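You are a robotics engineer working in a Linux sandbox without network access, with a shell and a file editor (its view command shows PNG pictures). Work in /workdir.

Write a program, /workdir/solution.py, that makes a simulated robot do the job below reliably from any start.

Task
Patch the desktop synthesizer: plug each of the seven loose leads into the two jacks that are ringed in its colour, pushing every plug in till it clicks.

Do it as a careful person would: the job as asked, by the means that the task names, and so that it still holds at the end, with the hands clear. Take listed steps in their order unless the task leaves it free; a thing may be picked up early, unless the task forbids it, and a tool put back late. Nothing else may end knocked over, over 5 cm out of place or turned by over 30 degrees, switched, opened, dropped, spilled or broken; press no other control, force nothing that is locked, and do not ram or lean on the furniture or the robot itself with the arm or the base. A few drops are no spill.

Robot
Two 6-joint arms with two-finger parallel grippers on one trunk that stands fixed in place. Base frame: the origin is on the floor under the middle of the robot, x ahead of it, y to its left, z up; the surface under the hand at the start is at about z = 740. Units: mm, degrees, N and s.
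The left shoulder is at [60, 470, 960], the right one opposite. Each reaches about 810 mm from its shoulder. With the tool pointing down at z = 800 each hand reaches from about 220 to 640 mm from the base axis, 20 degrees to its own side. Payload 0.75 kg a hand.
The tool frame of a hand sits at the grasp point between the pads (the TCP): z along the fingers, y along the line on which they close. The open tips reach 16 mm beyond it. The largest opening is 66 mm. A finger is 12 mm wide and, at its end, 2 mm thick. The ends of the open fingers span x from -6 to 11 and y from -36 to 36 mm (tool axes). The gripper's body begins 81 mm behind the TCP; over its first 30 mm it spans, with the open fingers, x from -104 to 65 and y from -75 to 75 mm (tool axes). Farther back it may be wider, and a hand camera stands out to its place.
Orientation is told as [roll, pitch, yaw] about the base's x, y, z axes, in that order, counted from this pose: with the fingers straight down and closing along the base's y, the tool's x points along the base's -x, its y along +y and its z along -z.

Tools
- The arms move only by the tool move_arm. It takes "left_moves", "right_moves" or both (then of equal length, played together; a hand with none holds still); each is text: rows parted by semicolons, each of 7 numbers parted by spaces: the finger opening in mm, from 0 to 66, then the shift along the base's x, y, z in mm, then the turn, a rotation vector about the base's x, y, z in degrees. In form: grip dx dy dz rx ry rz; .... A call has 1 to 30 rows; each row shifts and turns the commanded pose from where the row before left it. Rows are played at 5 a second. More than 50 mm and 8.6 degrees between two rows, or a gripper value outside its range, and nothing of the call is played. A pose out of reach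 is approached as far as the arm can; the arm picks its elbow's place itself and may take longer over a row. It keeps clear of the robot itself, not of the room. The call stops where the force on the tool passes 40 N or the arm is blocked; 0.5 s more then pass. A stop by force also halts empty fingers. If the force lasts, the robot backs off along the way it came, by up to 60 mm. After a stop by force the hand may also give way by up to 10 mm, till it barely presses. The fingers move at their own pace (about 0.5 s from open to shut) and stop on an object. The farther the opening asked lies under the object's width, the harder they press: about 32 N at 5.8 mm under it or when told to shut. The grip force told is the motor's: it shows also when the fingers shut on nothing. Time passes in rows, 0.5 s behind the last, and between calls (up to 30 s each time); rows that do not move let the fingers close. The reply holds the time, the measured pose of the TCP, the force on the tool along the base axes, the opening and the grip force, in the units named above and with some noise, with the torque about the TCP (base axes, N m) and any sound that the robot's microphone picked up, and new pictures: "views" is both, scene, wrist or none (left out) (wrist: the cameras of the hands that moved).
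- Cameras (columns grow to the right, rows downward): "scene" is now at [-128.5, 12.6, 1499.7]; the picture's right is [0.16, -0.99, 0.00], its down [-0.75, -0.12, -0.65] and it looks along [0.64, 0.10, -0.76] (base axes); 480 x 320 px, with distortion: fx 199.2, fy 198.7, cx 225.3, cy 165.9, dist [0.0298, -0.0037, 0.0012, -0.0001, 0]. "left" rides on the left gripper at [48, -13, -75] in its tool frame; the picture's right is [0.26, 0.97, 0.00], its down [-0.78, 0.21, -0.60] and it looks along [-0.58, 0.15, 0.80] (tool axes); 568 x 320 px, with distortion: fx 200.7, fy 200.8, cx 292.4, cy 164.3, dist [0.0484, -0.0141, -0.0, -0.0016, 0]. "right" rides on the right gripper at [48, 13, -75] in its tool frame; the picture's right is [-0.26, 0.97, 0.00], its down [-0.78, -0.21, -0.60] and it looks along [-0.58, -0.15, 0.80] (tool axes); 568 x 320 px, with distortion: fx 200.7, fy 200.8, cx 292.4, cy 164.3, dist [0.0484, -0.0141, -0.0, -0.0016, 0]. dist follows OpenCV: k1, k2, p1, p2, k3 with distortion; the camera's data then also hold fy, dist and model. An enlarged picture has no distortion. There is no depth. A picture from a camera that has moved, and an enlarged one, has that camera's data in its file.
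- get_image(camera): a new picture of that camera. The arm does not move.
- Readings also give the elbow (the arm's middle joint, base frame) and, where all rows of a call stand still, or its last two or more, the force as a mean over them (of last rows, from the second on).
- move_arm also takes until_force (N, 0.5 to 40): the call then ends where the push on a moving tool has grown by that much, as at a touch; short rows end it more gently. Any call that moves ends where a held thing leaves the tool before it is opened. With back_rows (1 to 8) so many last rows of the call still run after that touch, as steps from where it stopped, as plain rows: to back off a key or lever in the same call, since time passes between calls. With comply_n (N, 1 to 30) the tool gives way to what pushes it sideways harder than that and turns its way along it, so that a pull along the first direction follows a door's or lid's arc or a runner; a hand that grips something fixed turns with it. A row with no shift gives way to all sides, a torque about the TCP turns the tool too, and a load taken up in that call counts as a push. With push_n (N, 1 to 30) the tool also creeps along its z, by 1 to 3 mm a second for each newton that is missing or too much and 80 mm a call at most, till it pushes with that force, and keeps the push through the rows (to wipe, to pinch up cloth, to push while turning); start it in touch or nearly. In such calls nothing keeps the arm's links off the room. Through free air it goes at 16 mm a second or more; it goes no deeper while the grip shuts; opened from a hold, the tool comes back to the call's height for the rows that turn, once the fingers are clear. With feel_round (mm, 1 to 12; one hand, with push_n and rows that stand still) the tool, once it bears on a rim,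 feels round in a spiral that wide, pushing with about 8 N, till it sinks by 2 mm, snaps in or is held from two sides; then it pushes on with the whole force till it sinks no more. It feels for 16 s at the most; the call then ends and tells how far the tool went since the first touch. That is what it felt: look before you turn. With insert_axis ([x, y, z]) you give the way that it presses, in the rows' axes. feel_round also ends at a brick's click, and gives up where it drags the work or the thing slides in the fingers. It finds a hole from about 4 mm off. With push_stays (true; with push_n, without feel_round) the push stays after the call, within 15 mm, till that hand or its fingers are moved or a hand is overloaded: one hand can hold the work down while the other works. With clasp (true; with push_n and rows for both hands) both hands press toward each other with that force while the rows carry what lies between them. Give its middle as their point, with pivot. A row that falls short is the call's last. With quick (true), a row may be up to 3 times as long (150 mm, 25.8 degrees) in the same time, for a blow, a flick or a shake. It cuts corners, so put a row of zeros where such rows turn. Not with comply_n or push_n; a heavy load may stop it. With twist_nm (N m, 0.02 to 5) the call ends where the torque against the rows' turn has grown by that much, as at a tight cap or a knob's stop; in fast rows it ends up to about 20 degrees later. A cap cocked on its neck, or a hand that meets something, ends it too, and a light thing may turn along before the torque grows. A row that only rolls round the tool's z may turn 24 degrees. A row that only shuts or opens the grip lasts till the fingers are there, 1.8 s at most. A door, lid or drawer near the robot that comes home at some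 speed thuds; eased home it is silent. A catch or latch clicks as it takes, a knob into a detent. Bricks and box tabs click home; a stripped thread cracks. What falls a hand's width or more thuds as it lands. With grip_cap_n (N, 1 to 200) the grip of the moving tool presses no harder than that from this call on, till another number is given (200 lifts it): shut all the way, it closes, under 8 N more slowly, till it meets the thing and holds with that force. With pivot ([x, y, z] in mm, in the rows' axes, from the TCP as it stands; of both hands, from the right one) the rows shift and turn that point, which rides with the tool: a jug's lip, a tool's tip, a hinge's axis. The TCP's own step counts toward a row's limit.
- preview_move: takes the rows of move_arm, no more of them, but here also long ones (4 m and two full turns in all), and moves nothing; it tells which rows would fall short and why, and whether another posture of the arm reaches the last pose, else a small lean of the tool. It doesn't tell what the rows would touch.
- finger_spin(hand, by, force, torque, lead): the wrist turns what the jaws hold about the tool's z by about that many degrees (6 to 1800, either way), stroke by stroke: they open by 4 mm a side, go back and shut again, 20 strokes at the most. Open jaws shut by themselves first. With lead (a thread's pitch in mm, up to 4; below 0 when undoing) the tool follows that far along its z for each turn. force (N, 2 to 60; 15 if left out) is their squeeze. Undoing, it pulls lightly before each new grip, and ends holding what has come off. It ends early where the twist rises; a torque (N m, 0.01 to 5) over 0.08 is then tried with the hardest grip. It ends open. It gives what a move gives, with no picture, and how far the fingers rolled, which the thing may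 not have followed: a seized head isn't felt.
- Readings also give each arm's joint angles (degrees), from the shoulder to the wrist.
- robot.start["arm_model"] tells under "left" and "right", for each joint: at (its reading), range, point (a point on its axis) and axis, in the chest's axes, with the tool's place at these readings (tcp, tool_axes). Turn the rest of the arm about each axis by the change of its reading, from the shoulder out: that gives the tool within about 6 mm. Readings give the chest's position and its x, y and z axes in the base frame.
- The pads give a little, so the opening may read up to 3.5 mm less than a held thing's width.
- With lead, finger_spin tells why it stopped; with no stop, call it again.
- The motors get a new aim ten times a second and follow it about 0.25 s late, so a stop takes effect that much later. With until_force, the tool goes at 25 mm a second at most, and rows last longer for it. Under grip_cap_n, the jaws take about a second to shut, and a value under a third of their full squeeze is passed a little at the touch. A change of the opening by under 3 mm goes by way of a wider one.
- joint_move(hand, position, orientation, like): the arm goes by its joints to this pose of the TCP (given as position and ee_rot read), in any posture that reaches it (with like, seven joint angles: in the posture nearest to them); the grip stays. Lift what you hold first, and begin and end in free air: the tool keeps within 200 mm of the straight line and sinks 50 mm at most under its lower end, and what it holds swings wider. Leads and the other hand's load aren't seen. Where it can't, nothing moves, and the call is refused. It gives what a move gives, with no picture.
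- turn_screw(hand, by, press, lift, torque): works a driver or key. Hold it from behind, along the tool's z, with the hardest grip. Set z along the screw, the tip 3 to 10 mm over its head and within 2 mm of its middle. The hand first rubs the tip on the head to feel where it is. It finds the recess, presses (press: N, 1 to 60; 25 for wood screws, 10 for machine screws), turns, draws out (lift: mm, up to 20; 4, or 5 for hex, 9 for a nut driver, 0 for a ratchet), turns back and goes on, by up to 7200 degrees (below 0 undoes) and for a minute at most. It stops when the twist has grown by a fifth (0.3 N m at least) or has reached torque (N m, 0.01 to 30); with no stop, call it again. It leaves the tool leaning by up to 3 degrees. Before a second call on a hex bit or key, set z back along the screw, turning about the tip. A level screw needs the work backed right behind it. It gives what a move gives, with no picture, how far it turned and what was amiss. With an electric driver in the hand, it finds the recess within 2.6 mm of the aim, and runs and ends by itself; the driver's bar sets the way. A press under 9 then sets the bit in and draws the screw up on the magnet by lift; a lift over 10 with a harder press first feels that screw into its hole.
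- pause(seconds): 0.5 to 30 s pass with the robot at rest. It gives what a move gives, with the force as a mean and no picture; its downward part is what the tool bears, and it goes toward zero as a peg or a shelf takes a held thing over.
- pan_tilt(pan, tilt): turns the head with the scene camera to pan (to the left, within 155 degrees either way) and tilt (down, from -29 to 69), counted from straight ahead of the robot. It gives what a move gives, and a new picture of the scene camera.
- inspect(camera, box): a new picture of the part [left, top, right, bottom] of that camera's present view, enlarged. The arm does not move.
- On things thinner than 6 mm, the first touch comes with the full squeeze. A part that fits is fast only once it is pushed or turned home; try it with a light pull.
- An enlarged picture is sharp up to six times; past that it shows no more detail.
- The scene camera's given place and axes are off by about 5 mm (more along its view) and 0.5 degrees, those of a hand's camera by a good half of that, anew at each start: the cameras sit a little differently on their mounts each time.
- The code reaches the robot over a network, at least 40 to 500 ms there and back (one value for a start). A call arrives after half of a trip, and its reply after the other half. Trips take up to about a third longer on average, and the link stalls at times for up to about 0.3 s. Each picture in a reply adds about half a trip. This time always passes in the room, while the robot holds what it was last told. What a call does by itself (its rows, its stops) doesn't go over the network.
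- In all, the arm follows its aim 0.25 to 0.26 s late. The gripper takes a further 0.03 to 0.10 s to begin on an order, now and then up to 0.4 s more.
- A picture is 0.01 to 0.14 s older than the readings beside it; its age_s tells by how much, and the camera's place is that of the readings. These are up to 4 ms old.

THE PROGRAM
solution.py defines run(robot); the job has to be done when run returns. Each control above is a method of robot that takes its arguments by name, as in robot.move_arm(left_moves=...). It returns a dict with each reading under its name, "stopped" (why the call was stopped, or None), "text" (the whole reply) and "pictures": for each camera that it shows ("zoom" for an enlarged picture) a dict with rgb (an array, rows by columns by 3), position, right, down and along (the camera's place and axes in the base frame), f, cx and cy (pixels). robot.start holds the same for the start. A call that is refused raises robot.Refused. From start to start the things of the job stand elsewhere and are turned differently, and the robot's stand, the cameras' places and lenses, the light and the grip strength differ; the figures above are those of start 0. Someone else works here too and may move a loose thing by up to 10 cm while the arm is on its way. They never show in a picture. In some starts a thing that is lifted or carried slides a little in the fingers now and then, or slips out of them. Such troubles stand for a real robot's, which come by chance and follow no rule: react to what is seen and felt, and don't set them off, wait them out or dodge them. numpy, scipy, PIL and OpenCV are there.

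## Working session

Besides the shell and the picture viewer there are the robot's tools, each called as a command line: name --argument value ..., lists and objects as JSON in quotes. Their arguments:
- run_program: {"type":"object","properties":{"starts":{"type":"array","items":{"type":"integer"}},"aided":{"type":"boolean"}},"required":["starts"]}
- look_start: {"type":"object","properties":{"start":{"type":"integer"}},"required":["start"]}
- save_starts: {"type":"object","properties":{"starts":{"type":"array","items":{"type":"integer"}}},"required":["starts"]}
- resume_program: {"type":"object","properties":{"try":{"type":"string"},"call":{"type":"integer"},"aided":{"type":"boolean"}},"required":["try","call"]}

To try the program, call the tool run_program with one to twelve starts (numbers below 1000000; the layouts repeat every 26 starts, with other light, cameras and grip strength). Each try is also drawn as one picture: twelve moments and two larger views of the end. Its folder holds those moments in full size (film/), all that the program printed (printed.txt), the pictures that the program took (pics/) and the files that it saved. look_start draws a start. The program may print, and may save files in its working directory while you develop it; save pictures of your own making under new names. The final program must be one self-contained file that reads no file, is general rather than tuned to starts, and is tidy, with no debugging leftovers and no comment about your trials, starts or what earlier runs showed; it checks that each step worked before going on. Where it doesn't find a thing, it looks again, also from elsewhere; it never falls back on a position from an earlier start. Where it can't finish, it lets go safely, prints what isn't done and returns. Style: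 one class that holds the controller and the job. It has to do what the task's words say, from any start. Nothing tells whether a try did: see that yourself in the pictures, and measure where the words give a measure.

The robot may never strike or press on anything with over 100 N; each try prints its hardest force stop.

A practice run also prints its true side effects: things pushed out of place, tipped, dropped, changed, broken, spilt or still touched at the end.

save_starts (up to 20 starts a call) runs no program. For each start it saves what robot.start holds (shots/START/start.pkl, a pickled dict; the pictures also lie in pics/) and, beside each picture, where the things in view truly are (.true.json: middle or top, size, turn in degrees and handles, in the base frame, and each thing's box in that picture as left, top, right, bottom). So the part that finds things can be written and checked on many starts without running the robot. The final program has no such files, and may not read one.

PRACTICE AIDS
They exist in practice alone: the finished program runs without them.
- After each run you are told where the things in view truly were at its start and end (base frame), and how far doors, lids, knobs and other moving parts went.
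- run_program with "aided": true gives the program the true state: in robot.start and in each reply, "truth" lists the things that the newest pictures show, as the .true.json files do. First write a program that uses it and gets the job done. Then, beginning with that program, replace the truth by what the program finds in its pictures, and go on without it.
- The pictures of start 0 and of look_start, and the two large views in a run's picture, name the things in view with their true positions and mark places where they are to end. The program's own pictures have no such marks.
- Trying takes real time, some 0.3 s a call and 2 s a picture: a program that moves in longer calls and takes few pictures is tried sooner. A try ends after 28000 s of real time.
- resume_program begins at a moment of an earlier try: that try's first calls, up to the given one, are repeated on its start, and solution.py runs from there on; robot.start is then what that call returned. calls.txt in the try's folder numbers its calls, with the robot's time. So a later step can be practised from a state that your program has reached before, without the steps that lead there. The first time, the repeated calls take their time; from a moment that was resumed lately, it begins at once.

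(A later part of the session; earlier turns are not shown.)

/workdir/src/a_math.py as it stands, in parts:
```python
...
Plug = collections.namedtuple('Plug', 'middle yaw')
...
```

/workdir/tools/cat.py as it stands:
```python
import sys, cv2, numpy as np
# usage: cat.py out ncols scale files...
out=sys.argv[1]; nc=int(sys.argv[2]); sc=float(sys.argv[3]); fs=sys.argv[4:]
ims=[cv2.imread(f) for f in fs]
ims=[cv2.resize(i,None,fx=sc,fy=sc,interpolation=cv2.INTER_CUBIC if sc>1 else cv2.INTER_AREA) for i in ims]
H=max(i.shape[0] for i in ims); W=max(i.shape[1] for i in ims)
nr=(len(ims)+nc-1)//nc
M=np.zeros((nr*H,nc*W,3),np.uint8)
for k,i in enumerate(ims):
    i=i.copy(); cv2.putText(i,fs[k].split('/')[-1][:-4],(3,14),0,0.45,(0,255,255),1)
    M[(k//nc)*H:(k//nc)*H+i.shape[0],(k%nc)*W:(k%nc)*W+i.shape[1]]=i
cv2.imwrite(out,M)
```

View /workdir/tmp/a.png

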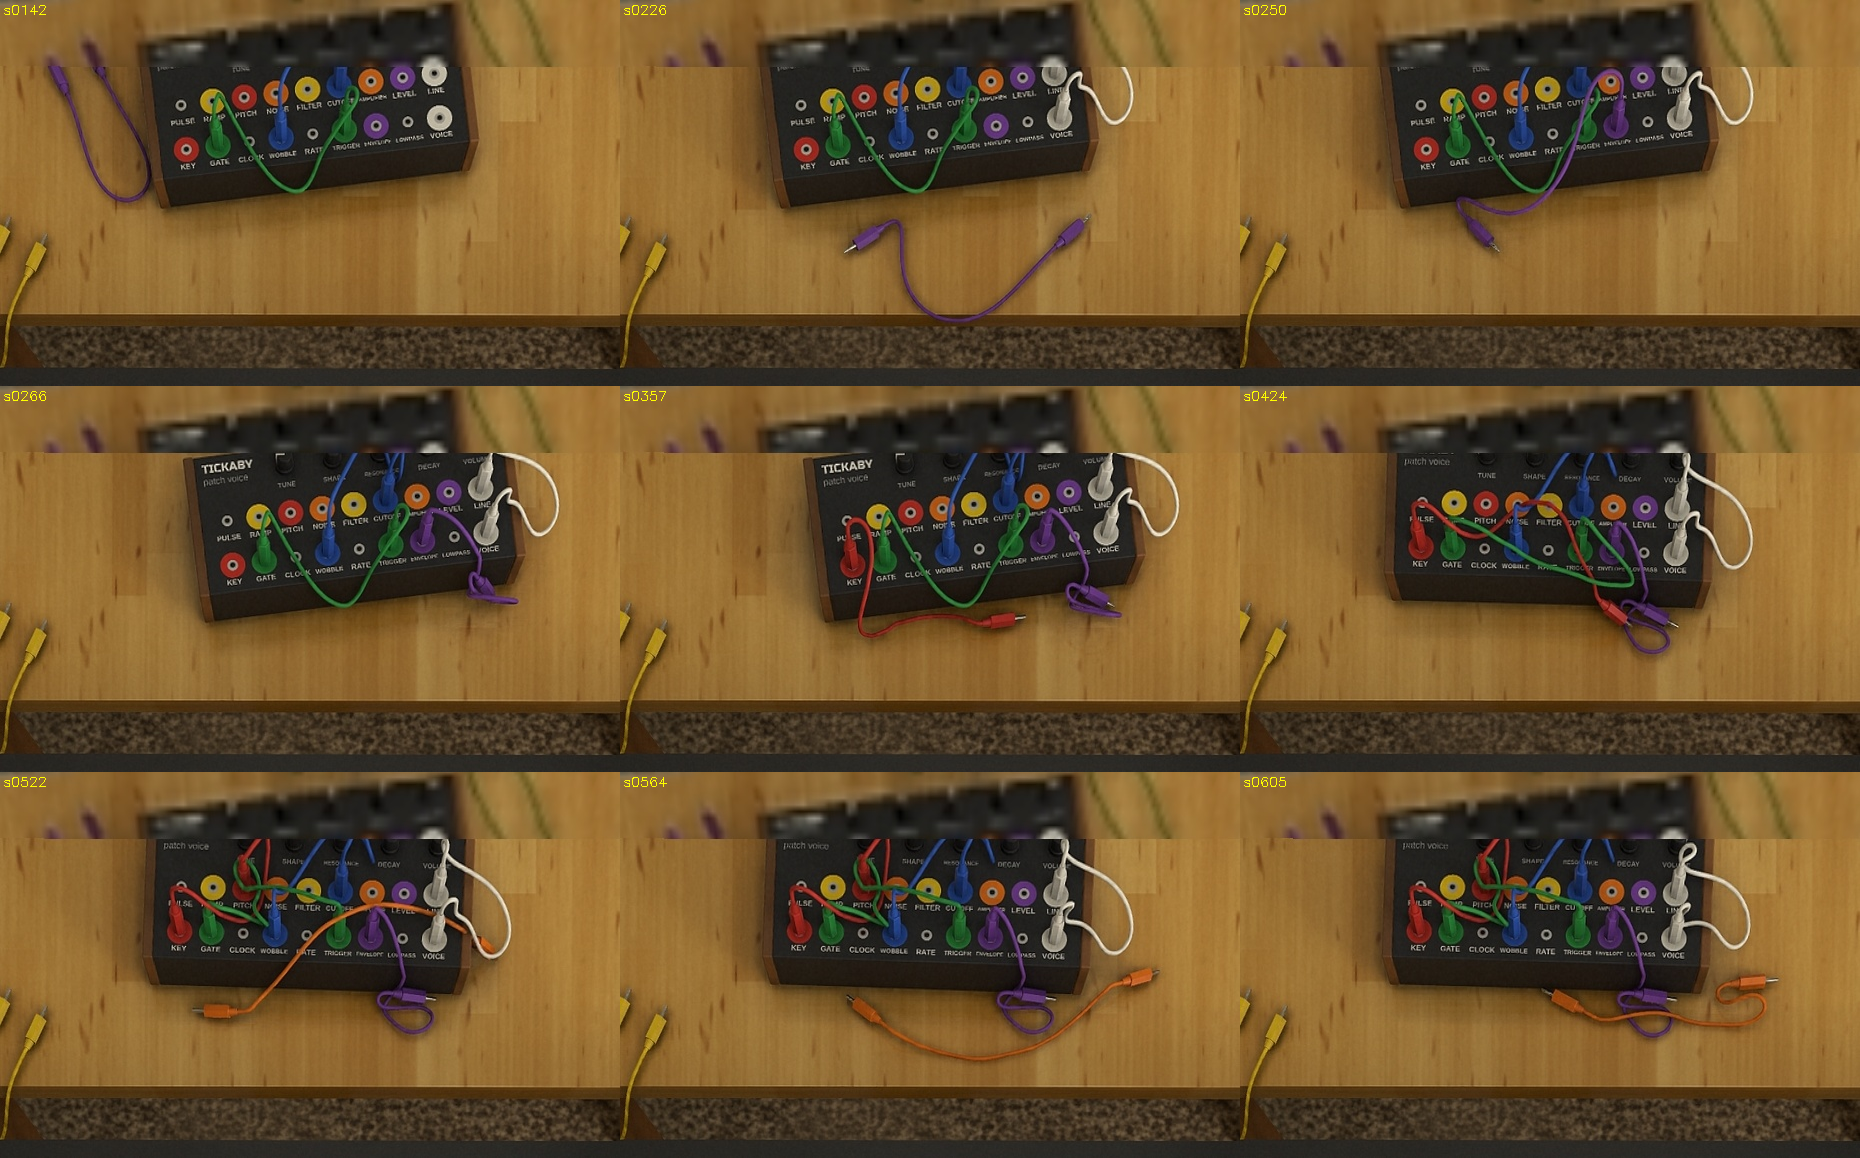

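View /workdir/runs/025_start0/film.png

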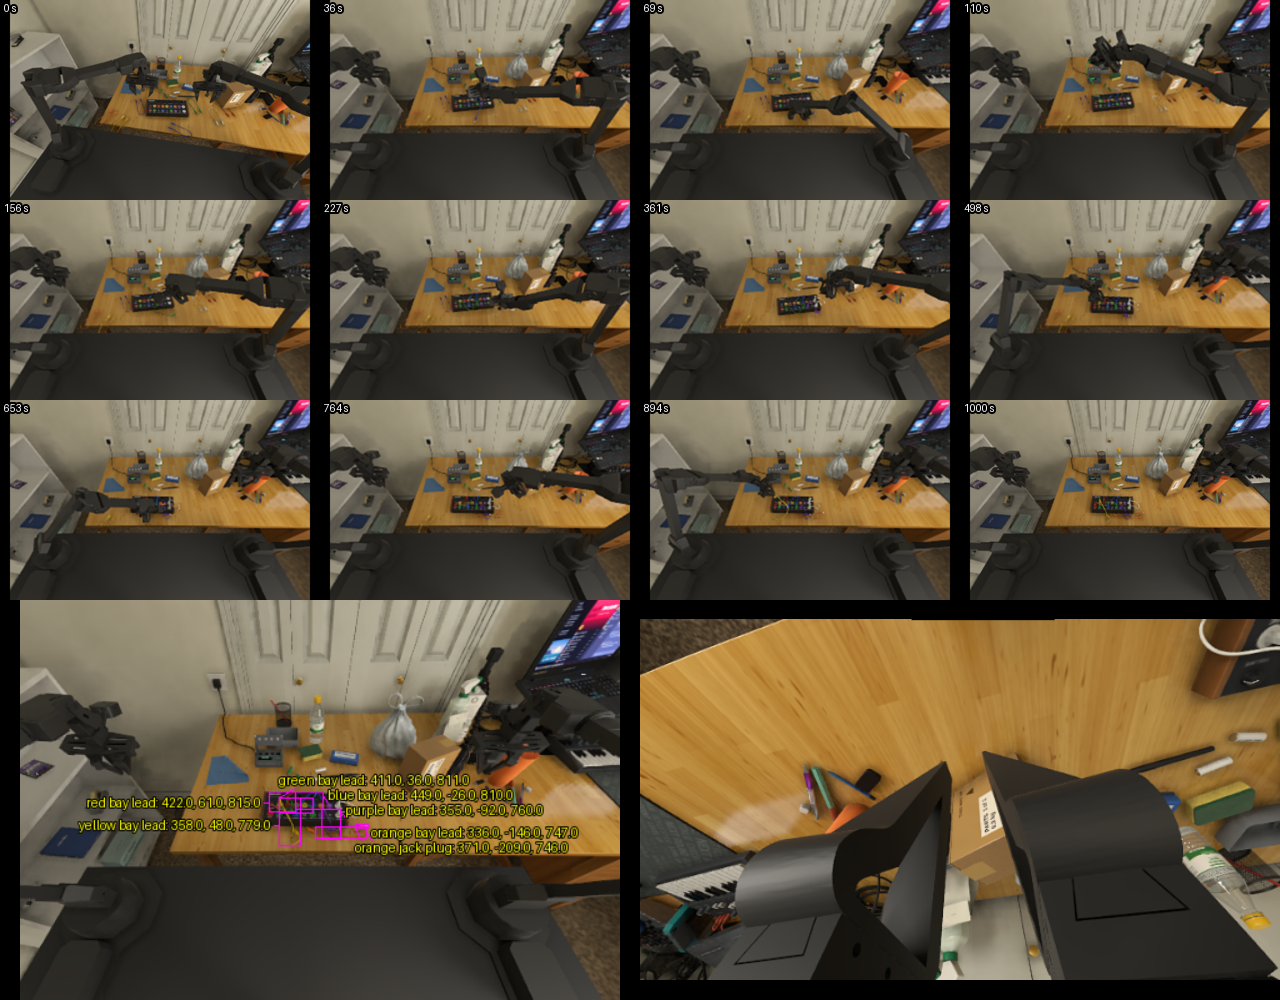

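```bash
cd /workdir; for s in 3; do echo START $s; grep -v " miss \|seen\|panel \|exact\|offset\|push\| tip \| spot \|azim" runs/025_start$s/out.txt | sed 's/array(//g; s/Plug(middle=//g; s/\([0-9]\.[0-9]\)[0-9]\{5,\}/\1/g; s/  */ /g' | cut -c1-150 | grep -v "gap\|held" ; done; ls runs/025_start3/s*.jpg | xargs -n1 basename | tr '\n' ' '
```

```text
START 3
 17 == green t=5.0 real=20 seated=[]
 22 plugging inf []
 22 laying 0.85 ['right', [ 457.8, -288.4, 745.2]), yaw=180.0), [-15., 0., 0., 0.]), [ 369. , -148.5, 745.2]), yaw=-88.5), [361.1, 151.4, 745.2])]
 38 == green t=43.8 real=107 seated=[]
 42 plugging 0.14 ['left', [324.7, 136.2, 745.2]), yaw=80.0), [ 40., 180., 0., 0.]), 1]
 60 heard snap move_arm
 63 == green t=72.3 real=172 seated=[1]
 67 plugging inf []
 67 laying 2.89 ['right', [391.6, -96.4, 745.2]), yaw=-140.0), [-15., 0., 12., 0.]), [367.4, -88.6, 745.2]), yaw=-100.2), None]
 81 == green t=100.9 real=232 seated=[1]
 85 plugging 0.25 ['left', [368. , -80. , 745.2]), yaw=-90.0), [ 40., 180., 0., 0.]), 5]
 103 heard snap move_arm
 106 == white t=130.4 real=297 seated=[1, 5]
 111 plugging inf []
 111 laying 2.08 ['right', [ 359.1, -353.7, 745.2]), yaw=145.3), [-35., 0., 0., 0.]), [ 372.1, -268.5, 745.2]), yaw=-88.5), [364.2, 31.4, 745.2])]
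 124 STOP stopped in row 4 (right hand): the force on the tool passed its limit at 40 N (the reading
 127 == white t=163.5 real=361 seated=[1, 5]
 131 plugging 0.23 ['right', [ 365.6, -265. , 745.2]), yaw=-100.0), [ 40., 180., 0., 12.]), 8]
 150 heard snap move_arm
 153 == white t=193.3 real=428 seated=[1, 5, 8]
 157 plugging 0.72 ['right', [329.2, 10.9, 745.2]), yaw=90.0), [ 40., 180., 0., 0.]), 17]
 176 heard snap move_arm
 179 == purple t=223.6 real=498 seated=[1, 5, 8, 17]
 184 plugging inf []
 184 laying 3.01 ['left', [453.8, 234. , 745.2]), yaw=0.0), [ 15., 180., 0., 0.]), [363.5, 61.4, 745.2]), yaw=91.5), [ 395.3, -237.9, 745.2])]
 199 == purple t=255.1 real=567 seated=[1, 5, 8, 17]
 203 plugging 0.18 ['right', [ 368.1, -208.5, 745.2]), yaw=-69.9), [ 40., 180., 0., 0.]), 6]
 222 heard snap move_arm
 225 == purple t=284.5 real=669 seated=[1, 5, 6, 8, 17]
 229 plugging 5.4 ['right', [374.3, 57.8, 745.2]), yaw=130.0), [ 30., 180., -12., -36.]), 16]
purple lead: the rings do not show clearly
 244 == purple t=312.2 real=748 seated=[1, 5, 6, 8, 17]
 248 plugging inf []
 248 laying 3.59 ['right', [387.6, 56.8, 745.2]), yaw=150.0), [-15., 0., -12., 0.]), [ 357.7, -178.8, 745.2]), yaw=-106.9), None]
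 262 == purple t=338.4 real=814 seated=[1, 5, 6, 8, 17]
 266 plugging 2.58 ['right', [ 360. , -176. , 745.2]), yaw=-90.0), [ 35., 180., 0., 12.]), 16]
purple lead: the rings do not show clearly
 284 == purple t=368.6 real=932 seated=[1, 5, 6, 8, 17]
 288 plugging 2.76 ['right', [ 366.9, -163.6, 745.2]), yaw=-80.0), [ 35., 180., 0., 12.]), 16]
 308 heard snap move_arm
 311 == blue t=399.6 real=1066 seated=[1, 5, 6, 8, 16, 17]
 326 plugging 0.19 ['left', [339.3, 111.3, 745.2]), yaw=50.0), [ 40., 180., 0., 0.]), 3]
 344 heard snap move_arm
 347 == blue t=430.4 real=1179 seated=[1, 3, 5, 6, 8, 16, 17]
 351 plugging 3.84 ['left', [378.1, 84.6, 745.2]), yaw=110.0), [ 35., 180., -12., -36.]), 14]
 369 heard snap move_arm
 372 == red t=458.4 real=1264 seated=[1, 3, 5, 6, 8, 14, 16, 17]
 377 plugging inf []
 377 laying 1.49 ['right', [ 454.3, -421.1, 745.2]), yaw=160.0), [-35., 0., 0., 0.]), [366.6, -58.6, 745.2]), yaw=-88.5), [358.8, 241.3, 745.2])]
 384 STOP stopped in row 2 (right hand): the force on the tool passed its limit at 40 N (the reading
 393 heard thud move_arm
 394 == red t=491.5 real=1339 seated=[1, 3, 5, 6, 8, 14, 16, 17]
 398 plugging 0.22 ['left', [298. , 260. , 745.2]), yaw=59.9), [ 40., 180., 0., 12.]), 0]
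 416 heard snap move_arm
 419 == red t=521.4 real=1398 seated=[0, 1, 3, 5, 6, 8, 14, 16, 17]
 423 plugging 1.49 ['left', [403. , 223. , 745.2]), yaw=-10.0), [ 40., 180., 0., 0.]), 11]
 442 MISS slide -2.83
 452 MISS slide -0.07
 462 MISS slide 0.53
 472 MISS slide -0.9
 482 MISS slide 0.78
red lead: the plug has not clicked in
 488 == red t=601.3 real=1627 seated=[0, 1, 3, 5, 6, 8, 14, 16, 17]
 502 == red t=601.3 real=1638 seated=[0, 1, 3, 5, 6, 8, 14, 16, 17]
 516 == red t=601.3 real=1650 seated=[0, 1, 3, 5, 6, 8, 14, 16, 17]
 530 == red t=601.3 real=1661 seated=[0, 1, 3, 5, 6, 8, 14, 16, 17]
 544 == red t=601.3 real=1673 seated=[0, 1, 3, 5, 6, 8, 14, 16, 17]
 558 == orange t=601.3 real=1685 seated=[0, 1, 3, 5, 6, 8, 14, 16, 17]
 563 plugging inf []
 563 laying 1.44 ['left', [348.9, 403.1, 745.2]), yaw=-30.0), [0., 0., 0., 0.]), [361.9, 121.4, 745.2]), yaw=91.5), [ 381.7, -178.2, 745.2])]
 578 == orange t=647.4 real=1761 seated=[0, 1, 3, 5, 6, 8, 14, 16, 17]
 582 plugging 2.97 ['right', [364.8, 119. , 745.2]), yaw=100.0), [ 35., 180., 0., -24.]), 15]
 603 heard snap move_arm
 606 == orange t=682.1 real=1875 seated=[0, 1, 3, 5, 6, 8, 14, 15, 16, 17]
 610 plugging 1.81 ['left', [ 340. , -143.3, 745.2]), yaw=-100.0), [ 40., 180., 0., 12.]), 12]
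 628 heard snap move_arm
 631 == yellow t=712.2 real=1957 seated=[0, 1, 3, 5, 6, 8, 12, 14, 15, 16, 17]
 636 plugging inf []
 636 laying 1.89 ['left', [386.5, 312.3, 745.2]), yaw=-10.0), [ 35., 180., 0., 0.]), [ 368.2, -118.6, 745.2]), yaw=-88.5), [360.3, 181.3, 745.2])]
 652 == yellow t=748.6 real=2031 seated=[0, 1, 3, 5, 6, 8, 12, 14, 15, 16, 17]
 656 plugging 1.74 ['left', [ 362. , -124. , 745.2]), yaw=-100.0), [ 35., 180., 0., 24.]), 10]
 674 heard snap move_arm
 677 == yellow t=779.8 real=2107 seated=[0, 1, 3, 5, 6, 8, 10, 12, 14, 15, 16, 17]
 681 plugging inf []
 681 laying 2.49 ['left', [337.1, 63.3, 745.2]), yaw=150.0), [ 0., 180., 12., 0.]), [366.6, -58.6, 745.2]), yaw=-107.8), None]
 694 == yellow t=802.0 real=2152 seated=[0, 1, 3, 5, 6, 8, 10, 12, 14, 15, 16, 17]
 698 plugging 3.24 ['left', [366. , -58.4, 745.2]), yaw=-100.5), [ 30., 180., 0., 12.]), 13]
 743 MISS slide -1.09
 753 MISS slide -0.04
 763 MISS slide -0.3
yellow lead: the plug has not clicked in
 769 == yellow t=885.4 real=2551 seated=[0, 1, 3, 5, 6, 8, 10, 12, 14, 15, 16, 17]
 773 plugging inf []
 773 laying 3.33 ['right', [355.9, -75.7, 745.2]), yaw=-150.0), [ 0., 180., 0., 0.]), [354.6, -58.9, 745.2]), yaw=-109.1), None]
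 786 == yellow t=904.9 real=2610 seated=[0, 1, 3, 5, 6, 8, 10, 12, 14, 15, 16, 17]
 790 plugging inf []
 790 laying 3.39 ['right', [352. , -65.9, 745.2]), yaw=-140.0), [ 0., 180., 0., 0.]), [329.8, -29.5, 745.2]), yaw=-114.7), None]
 803 == yellow t=924.4 real=2651 seated=[0, 1, 3, 5, 6, 8, 10, 12, 14, 15, 16, 17]
 807 plugging 3.35 ['left', [331. , -22. , 745.2]), yaw=-128.7), [ 35., 180., 0., 24.]), 13]
 835 STOP stopped in row 11 (left hand): the force on the tool passed its limit at 40 N (the reading
yellow lead: the rings do not show clearly
 838 == yellow t=966.7 real=2763 seated=[0, 1, 3, 5, 6, 8, 10, 12, 14, 15, 16, 17]
 842 plugging inf []
 842 laying 3.66 ['right', [358.2, -44.2, 745.2]), yaw=-149.9), [0., 0., 0., 0.]), [366.6, -58.6, 745.2]), yaw=-107.8), None]
 856 == end t=996.0 real=2820 seated=[0, 1, 3, 5, 6, 8, 10, 12, 14, 15, 16, 17]
s0021.jpg s0042.jpg s0067.jpg s0085.jpg s0110.jpg s0131.jpg s0157.jpg s0183.jpg s0203.jpg s0229.jpg s0248.jpg s0266.jpg s0288.jpg s0315.jpg s0351.jpg s0376.jpg s0398.jpg s0423.jpg s0492.jpg s0506.jpg s0520.jpg s0534.jpg s0548.jpg s0562.jpg s0582.jpg s0610.jpg s0635.jpg s0656.jpg s0681.jpg s0698.jpg s0773.jpg s0790.jpg s0807.jpg s0842.jpg s0860.jpg 
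```

```bash
cd /workdir; R=runs/025_start3; python3 tools/cat.py tmp/a.png 4 0.75 $R/s0042.jpg $R/s0067.jpg $R/s0131.jpg $R/s0157.jpg $R/s0203.jpg $R/s0229.jpg $R/s0266.jpg $R/s0315.jpg $R/s0351.jpg $R/s0398.jpg $R/s0423.jpg $R/s0492.jpg $R/s0582.jpg $R/s0610.jpg $R/s0656.jpg $R/s0681.jpg $R/s0698.jpg $R/s0773.jpg $R/s0807.jpg $R/s0860.jpg
```

```text
(no output)
```

View /workdir/tmp/a.png

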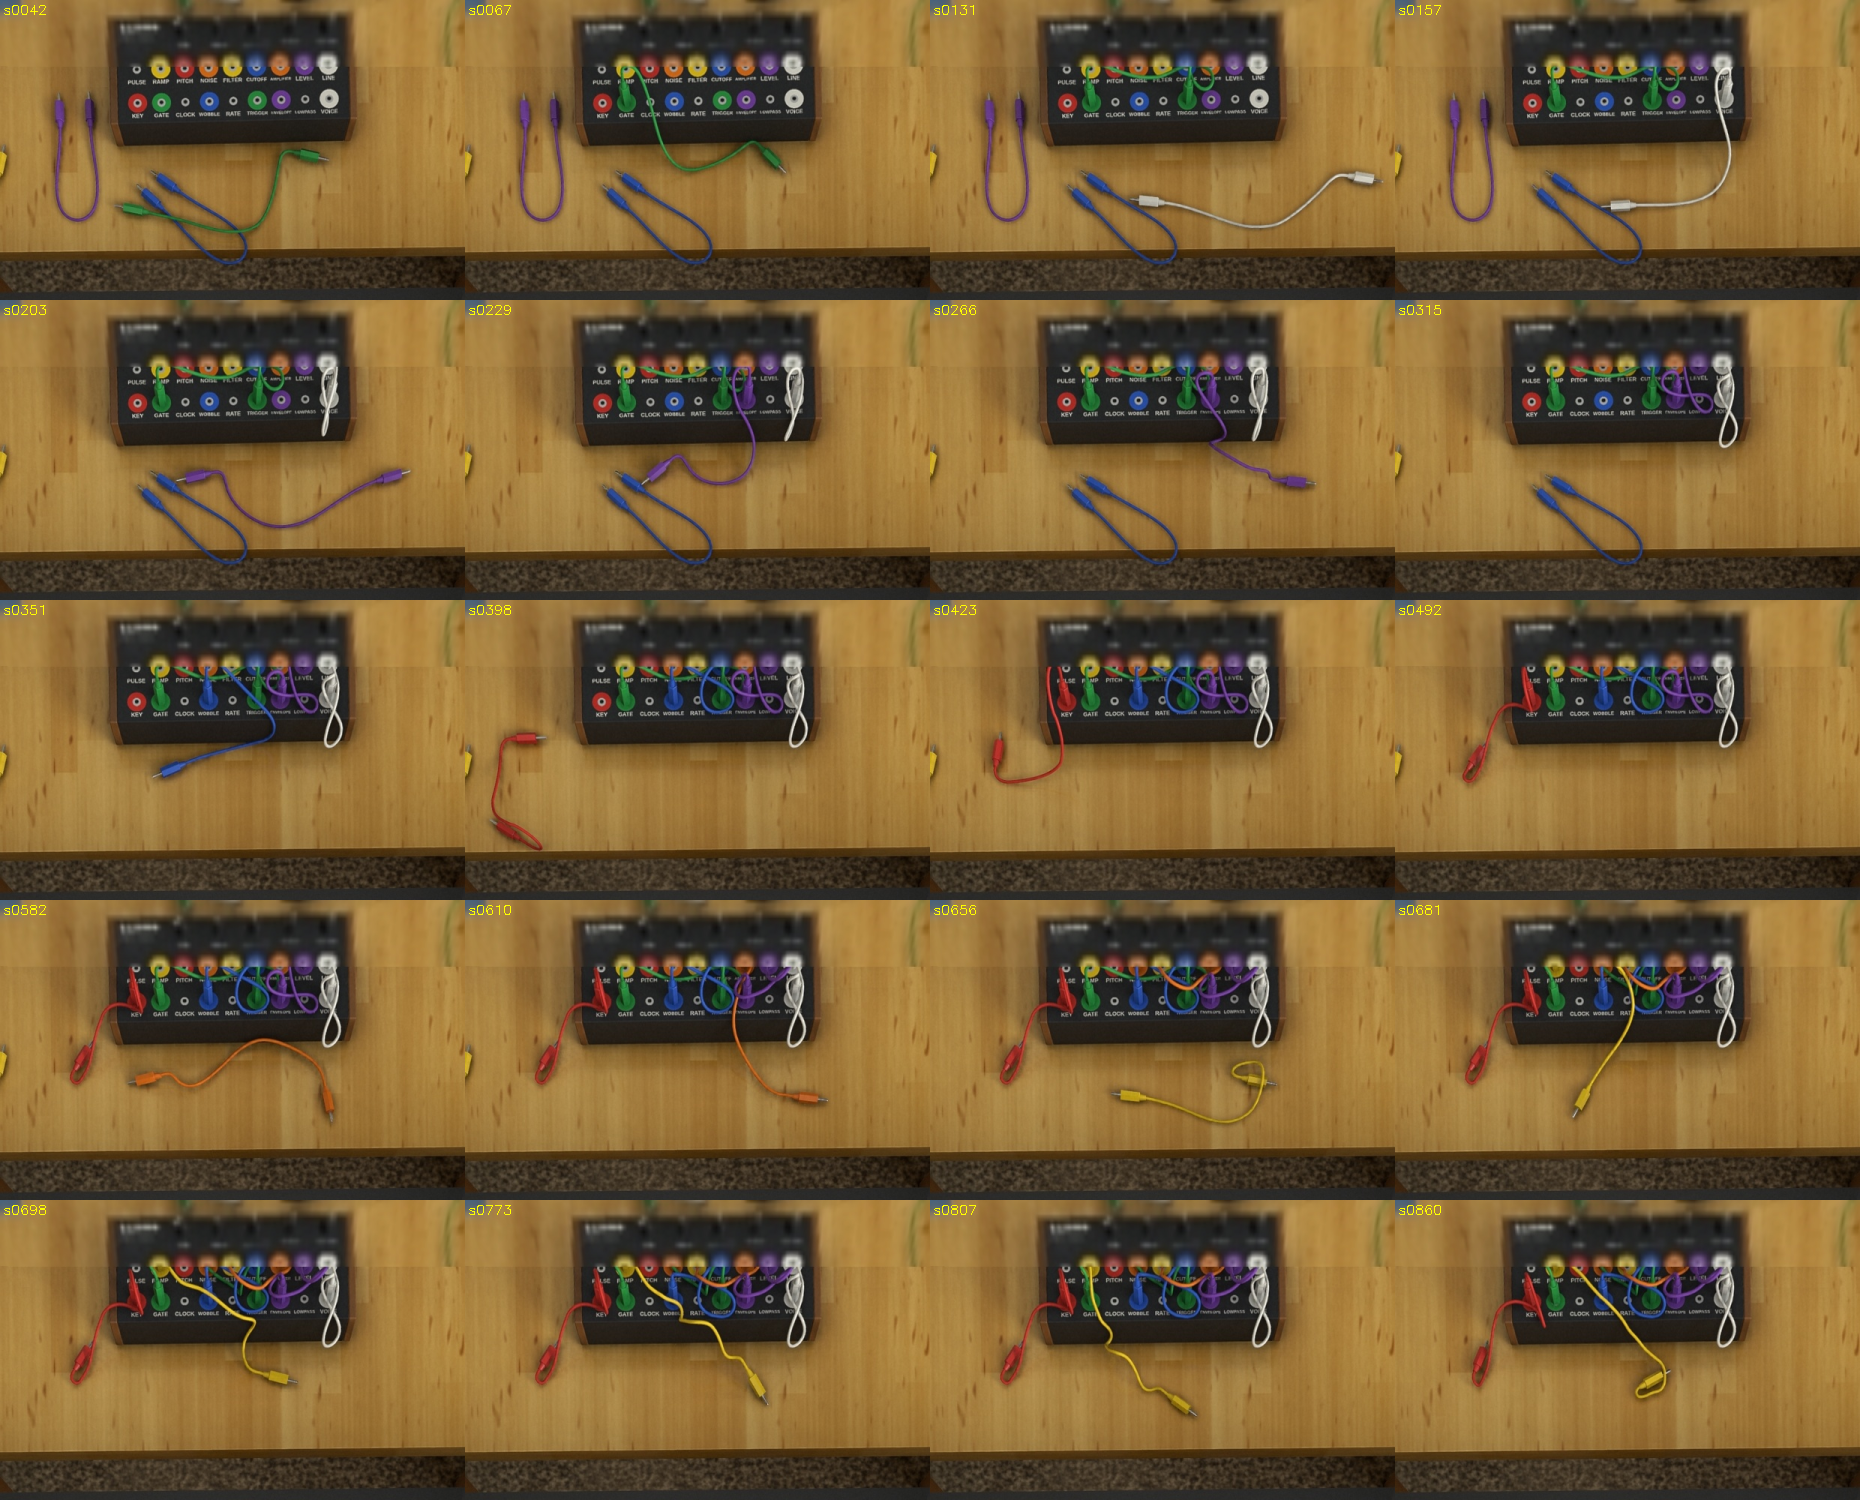

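```bash
cd /workdir; cat > tools/brief.sh <<'EOF'
#!/bin/bash
grep -v " miss \|seen\|panel \|exact\|offset\|push\| tip \| spot \|azim" $1/out.txt | sed 's/array(//g; s/Plug(middle=//g; s/\([0-9]\.[0-9]\)[0-9]\{5,\}/\1/g; s/  */ /g; s/, 745.2\])//g; s/ seated=.*//; s/\.\([],]\)/\1/g; s/ move_arm//; s/stopped in row//; s/the force on the tool passed its limit//' | cut -c1-130 | grep -v " gap\| held" 
EOF
chmod +x tools/brief.sh; for s in 5 7; do echo START $s; tools/brief.sh runs/025_start$s; ls runs/025_start$s/s*.jpg | xargs -n1 basename | tr '\n' ' '; done
```

```text
START 5
 15 == blue t=4.7 real=20
 18 plugging 0.2 ['right', [273.5, 8.6, yaw=100.0), [ 40, 180, 0, 0]), 3]
 36 heard snap
 39 == blue t=43.0 real=102
 41 plugging 2.46 ['right', [324. , 25.3, yaw=106.9), [ 40, 180, 0, -24]), 14]
 59 heard snap
 62 == green t=74.9 real=173
 65 plugging inf []
 65 laying 1.22 ['right', [ 417. , -225.1, yaw=-160.0), [-35, 0, 12, 0]), [ 303.3, -156.6, yaw=-93.0), [320.6, 172.9]
 81 == green t=113.3 real=255
 83 plugging 0.26 ['right', [327.2, 142.2, yaw=80.0), [ 35, 180, 0, 0]), 5]
 101 heard snap
 104 == green t=146.2 real=323
 106 plugging 2.17 ['left', [ 323.3, -158.7, yaw=-109.9), [ 35, 180, 12, 24]), 1]
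 124 heard snap
 127 == white t=178.7 real=389
 131 plugging inf []
 131 laying 2.37 ['right', [ 290.5, -342. , yaw=-170.1), [ 0, 180, 0, 0]), [ 297. , -276.4, yaw=-93.0), [312.7, 23.1]
 146 == white t=210.4 real=459
 148 plugging 1.7 ['right', [334.7, -19.8, yaw=76.4), [ 40, 180, 0, -36]), 8]
 167 heard snap
 170 == white t=244.5 real=535
 172 plugging 0.69 ['right', [ 320.1, -217.5, yaw=-70.0), [ 40, 180, 0, 12]), 17]
 191 heard snap
 194 == purple t=277.3 real=622
 197 plugging inf []
 197 laying 2.25 ['left', [363. , 218.6, yaw=10.0), [ 15, 180, 0, 0]), [315.8, 83.1, yaw=87.0), [ 312.1, -217.2]
 212 == purple t=309.6 real=711
 214 plugging 0.23 ['right', [ 291.2, -151.6, yaw=-69.8), [ 40, 180, 0, -12]), 6]
 235 heard snap
 238 == purple t=345.1 real=808
 240 plugging inf []
 240 laying 5.63 ['left', [345.2, 80.3, yaw=139.1), [-25, 0, -12, 0]), [300.7, 23.8, yaw=109.5), None]
 253 == purple t=367.3 real=858
 255 plugging 5.18 ['right', [323.1, -5. , yaw=119.9), [ 40, 180, 0, -36]), 16]
 261 STOP  7 (right hand):  at 40 N (the reading
purple lead: the fingers do not hold the plug
 265 == purple t=384.6 real=912
 267 plugging inf []
 267 laying 2.15 ['right', [324.7, -6.3, yaw=119.9), [-15, 0, -12, 0]), [ 301.7, -186.6, yaw=-109.5), None]
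 281 == purple t=411.8 real=1005
 283 plugging 3.65 ['right', [ 315.4, -180.5, yaw=-110.0), [ 40, 180, 0, 36]), 16]
 302 heard snap
 305 == red t=444.5 real=1158
 309 plugging inf []
 309 laying 2.01 ['right', [ 329.5, -487.7, yaw=-160.0), [0, 0, 0, 0]), [308. , -66.7, yaw=-93.0), [335.7, 232.2]
 325 heard thud
 326 == red t=470.6 real=1227
 338 plugging inf []
 338 laying 1.79 ['right', [ 308. , -392. , yaw=-100.0), [ 15, 180, 0, 0]), [308. , -66.7, yaw=-93.0), [335.7, 232.2]
 353 == red t=507.3 real=1308
 355 plugging 2.41 ['left', [322.6, -55.1, yaw=-100.0), [ 30, 180, 12, 12]), 0]
 374 heard snap
 377 == red t=541.7 real=1371
 379 plugging inf []
 379 laying 1.58 ['left', [342.6, 166. , yaw=179.5), [-25, 0, 0, 0]), [300.7, 23.8, yaw=-115.5), None]
red lead: the fingers do not hold the plug
 389 == red t=557.9 real=1389
 391 plugging inf []
 391 laying 2.1 ['left', [342.1, 166.9, yaw=174.7), [-15, 0, 0, 0]), [299.2, -6.2, yaw=-111.4), None]
 404 == red t=581.2 real=1423
 406 plugging 3.31 ['left', [314.6, -7.7, yaw=-120.0), [ 40, 180, 12, 24]), 11]
 424 heard snap
 427 == orange t=614.0 real=1506
 430 plugging inf []
 430 laying 1.43 ['left', [448.5, 250.9, yaw=10.0), [ 35, 180, 0, 0]), [ 303.3, -156.6, yaw=-93.0), [331. , 142.3]
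 446 == orange t=650.8 real=1592
 458 plugging inf []
 458 laying 2.2 ['right', [317. , 6.5, yaw=72.2), [0, 0, 0, 0]), [ 312.1, -217.2, yaw=-93.0), [329.4, 112.4]
 473 == orange t=687.1 real=1676
 475 plugging 4.79 ['right', [ 352.9, -174. , yaw=-19.9), [ 35, 180, 0, 36]), 15]
orange lead: the fingers do not hold the plug
 485 == orange t=703.2 real=1698
 487 plugging 4.94 ['right', [ 352.8, -174. , yaw=-19.9), [ 35, 180, 0, 36]), 15]
orange lead: the fingers do not hold the plug
 497 == orange t=718.6 real=1718
 499 plugging 5.1 ['right', [ 352.8, -174. , yaw=-19.9), [ 40, 180, 0, 36]), 15]
orange lead: the fingers do not hold the plug
 508 == orange t=733.4 real=1739
 510 plugging 5.29 ['right', [ 352.8, -174. , yaw=-19.9), [ 35, 180, 0, 24]), 15]
orange lead: the fingers do not hold the plug
 520 == orange t=748.9 real=1760
 522 plugging 5.14 ['right', [ 352.8, -174. , yaw=-19.9), [ 40, 180, 0, 36]), 15]
orange lead: the fingers do not hold the plug
 531 == orange t=763.9 real=1781
 533 plugging inf []
 533 laying 2.36 ['left', [286.9, 54. , yaw=10.0), [ 0, 180, 0, 0]), [329.4, 112.4, yaw=87.0), [ 313.7, -187.2]
 548 == yellow t=795.3 real=1850
 551 plugging inf []
 551 laying 2.04 ['left', [490.2, 333.4, yaw=29.9), [ 15, 180, 0, 0]), [306.4, -96.7, yaw=-93.0), [334.1, 202.3]
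 567 == yellow t=832.2 real=1929
 569 plugging 1.79 ['left', [ 312. , -103. , yaw=-90.0), [ 30, 180, 0, 12]), 10]
 587 heard snap
 590 == yellow t=866.8 real=2015
 592 plugging 3.7 ['left', [329.6, 113.4, yaw=110.0), [ 30, 180, -12, -24]), 13]
 616 STOP  10 (left hand):  at 43 N (the reading
yellow lead: the rings do not show clearly
 619 == yellow t=909.6 real=2148
 621 plugging inf []
 621 laying 16.65 ['left', [363.2, 77.2, yaw=130.0), [-35, 0, -12, 0]), [335.7, 232.2, yaw=104.8), None]
 635 == yellow t=942.6 real=2276
 637 plugging 3.49 ['left', [339.5, 214.8, yaw=100.0), [ 30, 180, -12, -12]), 13]
yellow lead: the rings do not show clearly
 652 == yellow t=971.2 real=2368
 654 plugging 3.35 ['left', [356.5, 213. , yaw=80.0), [ 40, 180, 0, -36]), 13]
yellow lead: the rings do not show clearly
 667 STOP  2 (left hand):  at 40 N (the readings
s0017.jpg s0041.jpg s0064.jpg s0083.jpg s0106.jpg s0129.jpg s0148.jpg s0172.jpg s0196.jpg s0214.jpg s0240.jpg s0255.jpg s0267.jpg s0283.jpg s0307.jpg s0328.jpg s0355.jpg s0379.jpg s0391.jpg s0406.jpg s0429.jpg s0448.jpg s0475.jpg s0487.jpg s0499.jpg s0510.jpg s0522.jpg s0533.jpg s0550.jpg s0569.jpg s0592.jpg s0621.jpg s0637.jpg s0654.jpg START 7
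 13 == blue t=4.4 real=17
 16 plugging 0.13 ['right', [314. , -52.9, yaw=90.0), [ 40, 180, 0, 0]), 3]
 34 heard snap
 37 == blue t=40.3 real=90
 39 plugging 3.22 ['right', [370. , -48.8, yaw=105.0), [ 40, 180, -12, -24]), 14]
 46 STOP  2 (right hand):  at 48 N (the reading
blue lead: the fingers do not hold the plug
 50 == blue t=58.1 real=117
 52 plugging 3.58 ['right', [370. , -48.8, yaw=104.9), [ 40, 180, -12, -24]), 14]
 70 heard snap
 73 == green t=89.6 real=184
 76 plugging inf []
 76 laying 0.63 ['right', [ 442.5, -344.7, yaw=-170.0), [-35, 0, 12, 0]), [ 358.7, -247.4, yaw=-85.5), [335.2, 51.7]
 92 == green t=125.7 real=259
 94 plugging 0.18 ['right', [322. , 23.5, yaw=88.0), [ 40, 180, 0, 12]), 5]
 113 heard snap
 116 == green t=156.6 real=322
 118 plugging inf []
 118 laying 1.84 ['right', [ 374.2, -255.2, yaw=-140.0), [-35, 0, -12, 0]), [330.3, -39. , yaw=112.9), None]
 132 == green t=183.5 real=373
 134 plugging 1.05 ['right', [342. , -41.1, yaw=100.0), [ 30, 180, 0, -12]), 1]
 152 heard snap
 155 == white t=214.5 real=438
 158 plugging inf []
 158 laying 2.79 ['right', [ 350.6, -413.1, yaw=180.0), [-35, 0, 12, 0]), [ 394.4, -395.1, yaw=-85.5), [358.9, -96.9]
white lead: the fingers do not hold the plug
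 168 == white t=230.5 real=455
 178 plugging inf []
 178 laying 3.49 ['right', [ 351. , -412. , yaw=180.0), [-35, 0, 12, 0]), [ 382.5, -396. , yaw=-85.5), [358.9, -96.9]
white lead: the fingers do not hold the plug
 188 == white t=248.7 real=479
 198 plugging inf []
 198 laying 3.57 ['right', [ 348. , -414. , yaw=180.0), [-25, 0, 12, 0]), [ 394.4, -395.1, yaw=-85.5), [358.9, -96.9]
 214 == white t=286.0 real=563
 216 plugging 0.63 ['right', [ 347.9, -135. , yaw=80.0), [ 40, 180, 0, -12]), 8]
 234 heard snap
 237 == white t=318.0 real=643
 239 plugging inf []
 239 laying 2.49 ['right', [ 414. , -419.1, yaw=-150.0), [-35, 0, -12, 0]), [ 368.1, -367. , yaw=-102.0), None]
 252 == white t=338.4 real=688
 254 plugging 2.75 ['right', [ 381.5, -384.2, yaw=-120.0), [ 30, 180, 0, 36]), 17]
 272 heard snap
 275 == purple t=367.7 real=769
 278 plugging inf []
 278 laying 5.54 ['left', [423.6, 137.1, yaw=-30.6), [ 0, 180, 12, 0]), [327.9, -9.1, yaw=94.5), [ 363.4, -307.2]
 293 == purple t=401.5 real=855
 295 plugging 0.31 ['right', [328.1, 0. , yaw=100.0), [ 40, 180, 0, -12]), 6]
 313 heard snap
 316 == purple t=431.7 real=963
 318 plugging 4.78 ['right', [ 284.6, -211.2, yaw=-160.0), [ 30, 180, 12, 36]), 16]
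 336 heard snap
 339 == red t=460.7 real=1077
 342 plugging inf []
 342 laying 1.7 ['right', [ 367.5, -532.2, yaw=160.0), [ 0, 0, 12, 0]), [ 366. , -186.6, yaw=-85.5), [342.4, 112.4]
 358 == red t=497.8 real=1188
 360 plugging 0.43 ['left', [342.1, 88.8, yaw=80.0), [ 30, 180, 0, 0]), 0]
 378 heard snap
 381 == red t=528.3 real=1268
 383 plugging inf []
 383 laying 4.68 ['right', [ 382.8, -166.6, yaw=-128.1), [-35, 0, 12, 0]), [ 351.7, -157.7, yaw=-99.2), None]
 397 == red t=559.3 real=1338
 399 plugging 5.49 ['right', [ 367.2, -160.7, yaw=-120.0), [ 30, 180, 12, 36]), 11]
 418 heard snap
 421 == orange t=590.4 real=1415
 424 plugging inf []
 424 laying 2.2 ['left', [437.3, 319.3, yaw=29.9), [ 15, 180, 0, 0]), [337.5, 21.8, yaw=94.5), [ 361.1, -277.3]
 439 heard thud, thud joint_move
 439 == orange t=623.7 real=1482
 449 == orange t=623.7 real=1495
 459 == orange t=623.7 real=1509
 469 == orange t=623.7 real=1523
 479 == orange t=623.7 real=1539
 489 == orange t=623.7 real=1556
 499 == orange t=623.7 real=1572
 509 == yellow t=623.7 real=1587
 512 plugging inf []
 512 laying 1.42 ['left', [542.1, 289.8, yaw=19.9), [ 15, 180, 0, 0]), [335.2, 51.7, yaw=94.5), [ 370.7, -246.5]
 527 == yellow t=677.5 real=1685
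 529 plugging 1.05 ['left', [ 347.5, -162.2, yaw=-51.2), [ 40, 180, 0, 0]), 10]
 547 heard snap
 550 == yellow t=708.6 real=1793
 552 plugging inf []
 552 laying 2.06 ['right', [356. , 51.8, yaw=-170.0), [-35, 0, 0, 0]), [ 354. , -187.6, yaw=-104.8), None]
 566 == yellow t=737.4 real=1887
 568 plugging 4.38 ['right', [ 366.8, -184.9, yaw=-109.9), [ 35, 180, 12, 24]), 13]
 587 heard snap
 590 == end t=769.2 real=1993
s0015.jpg s0039.jpg s0052.jpg s0075.jpg s0094.jpg s0118.jpg s0134.jpg s0157.jpg s0170.jpg s0190.jpg s0216.jpg s0239.jpg s0254.jpg s0277.jpg s0295.jpg s0318.jpg s0341.jpg s0360.jpg s0383.jpg s0399.jpg s0423.jpg s0441.jpg s0451.jpg s0461.jpg s0471.jpg s0481.jpg s0491.jpg s0501.jpg s0511.jpg s0529.jpg s0552.jpg s0568.jpg s0592.jpg 
```

```bash
cd /workdir; R=runs/025_start5; Q=runs/025_start7; python3 tools/cat.py tmp/a.png 4 0.75 $R/s0083.jpg $R/s0148.jpg $R/s0214.jpg $R/s0240.jpg $R/s0283.jpg $R/s0355.jpg $R/s0379.jpg $R/s0448.jpg $R/s0475.jpg $R/s0569.jpg $R/s0592.jpg $R/s0654.jpg $Q/s0094.jpg $Q/s0134.jpg $Q/s0216.jpg $Q/s0318.jpg $Q/s0383.jpg $Q/s0441.jpg $Q/s0552.jpg $Q/s0592.jpg
```

```text
(no output)
```

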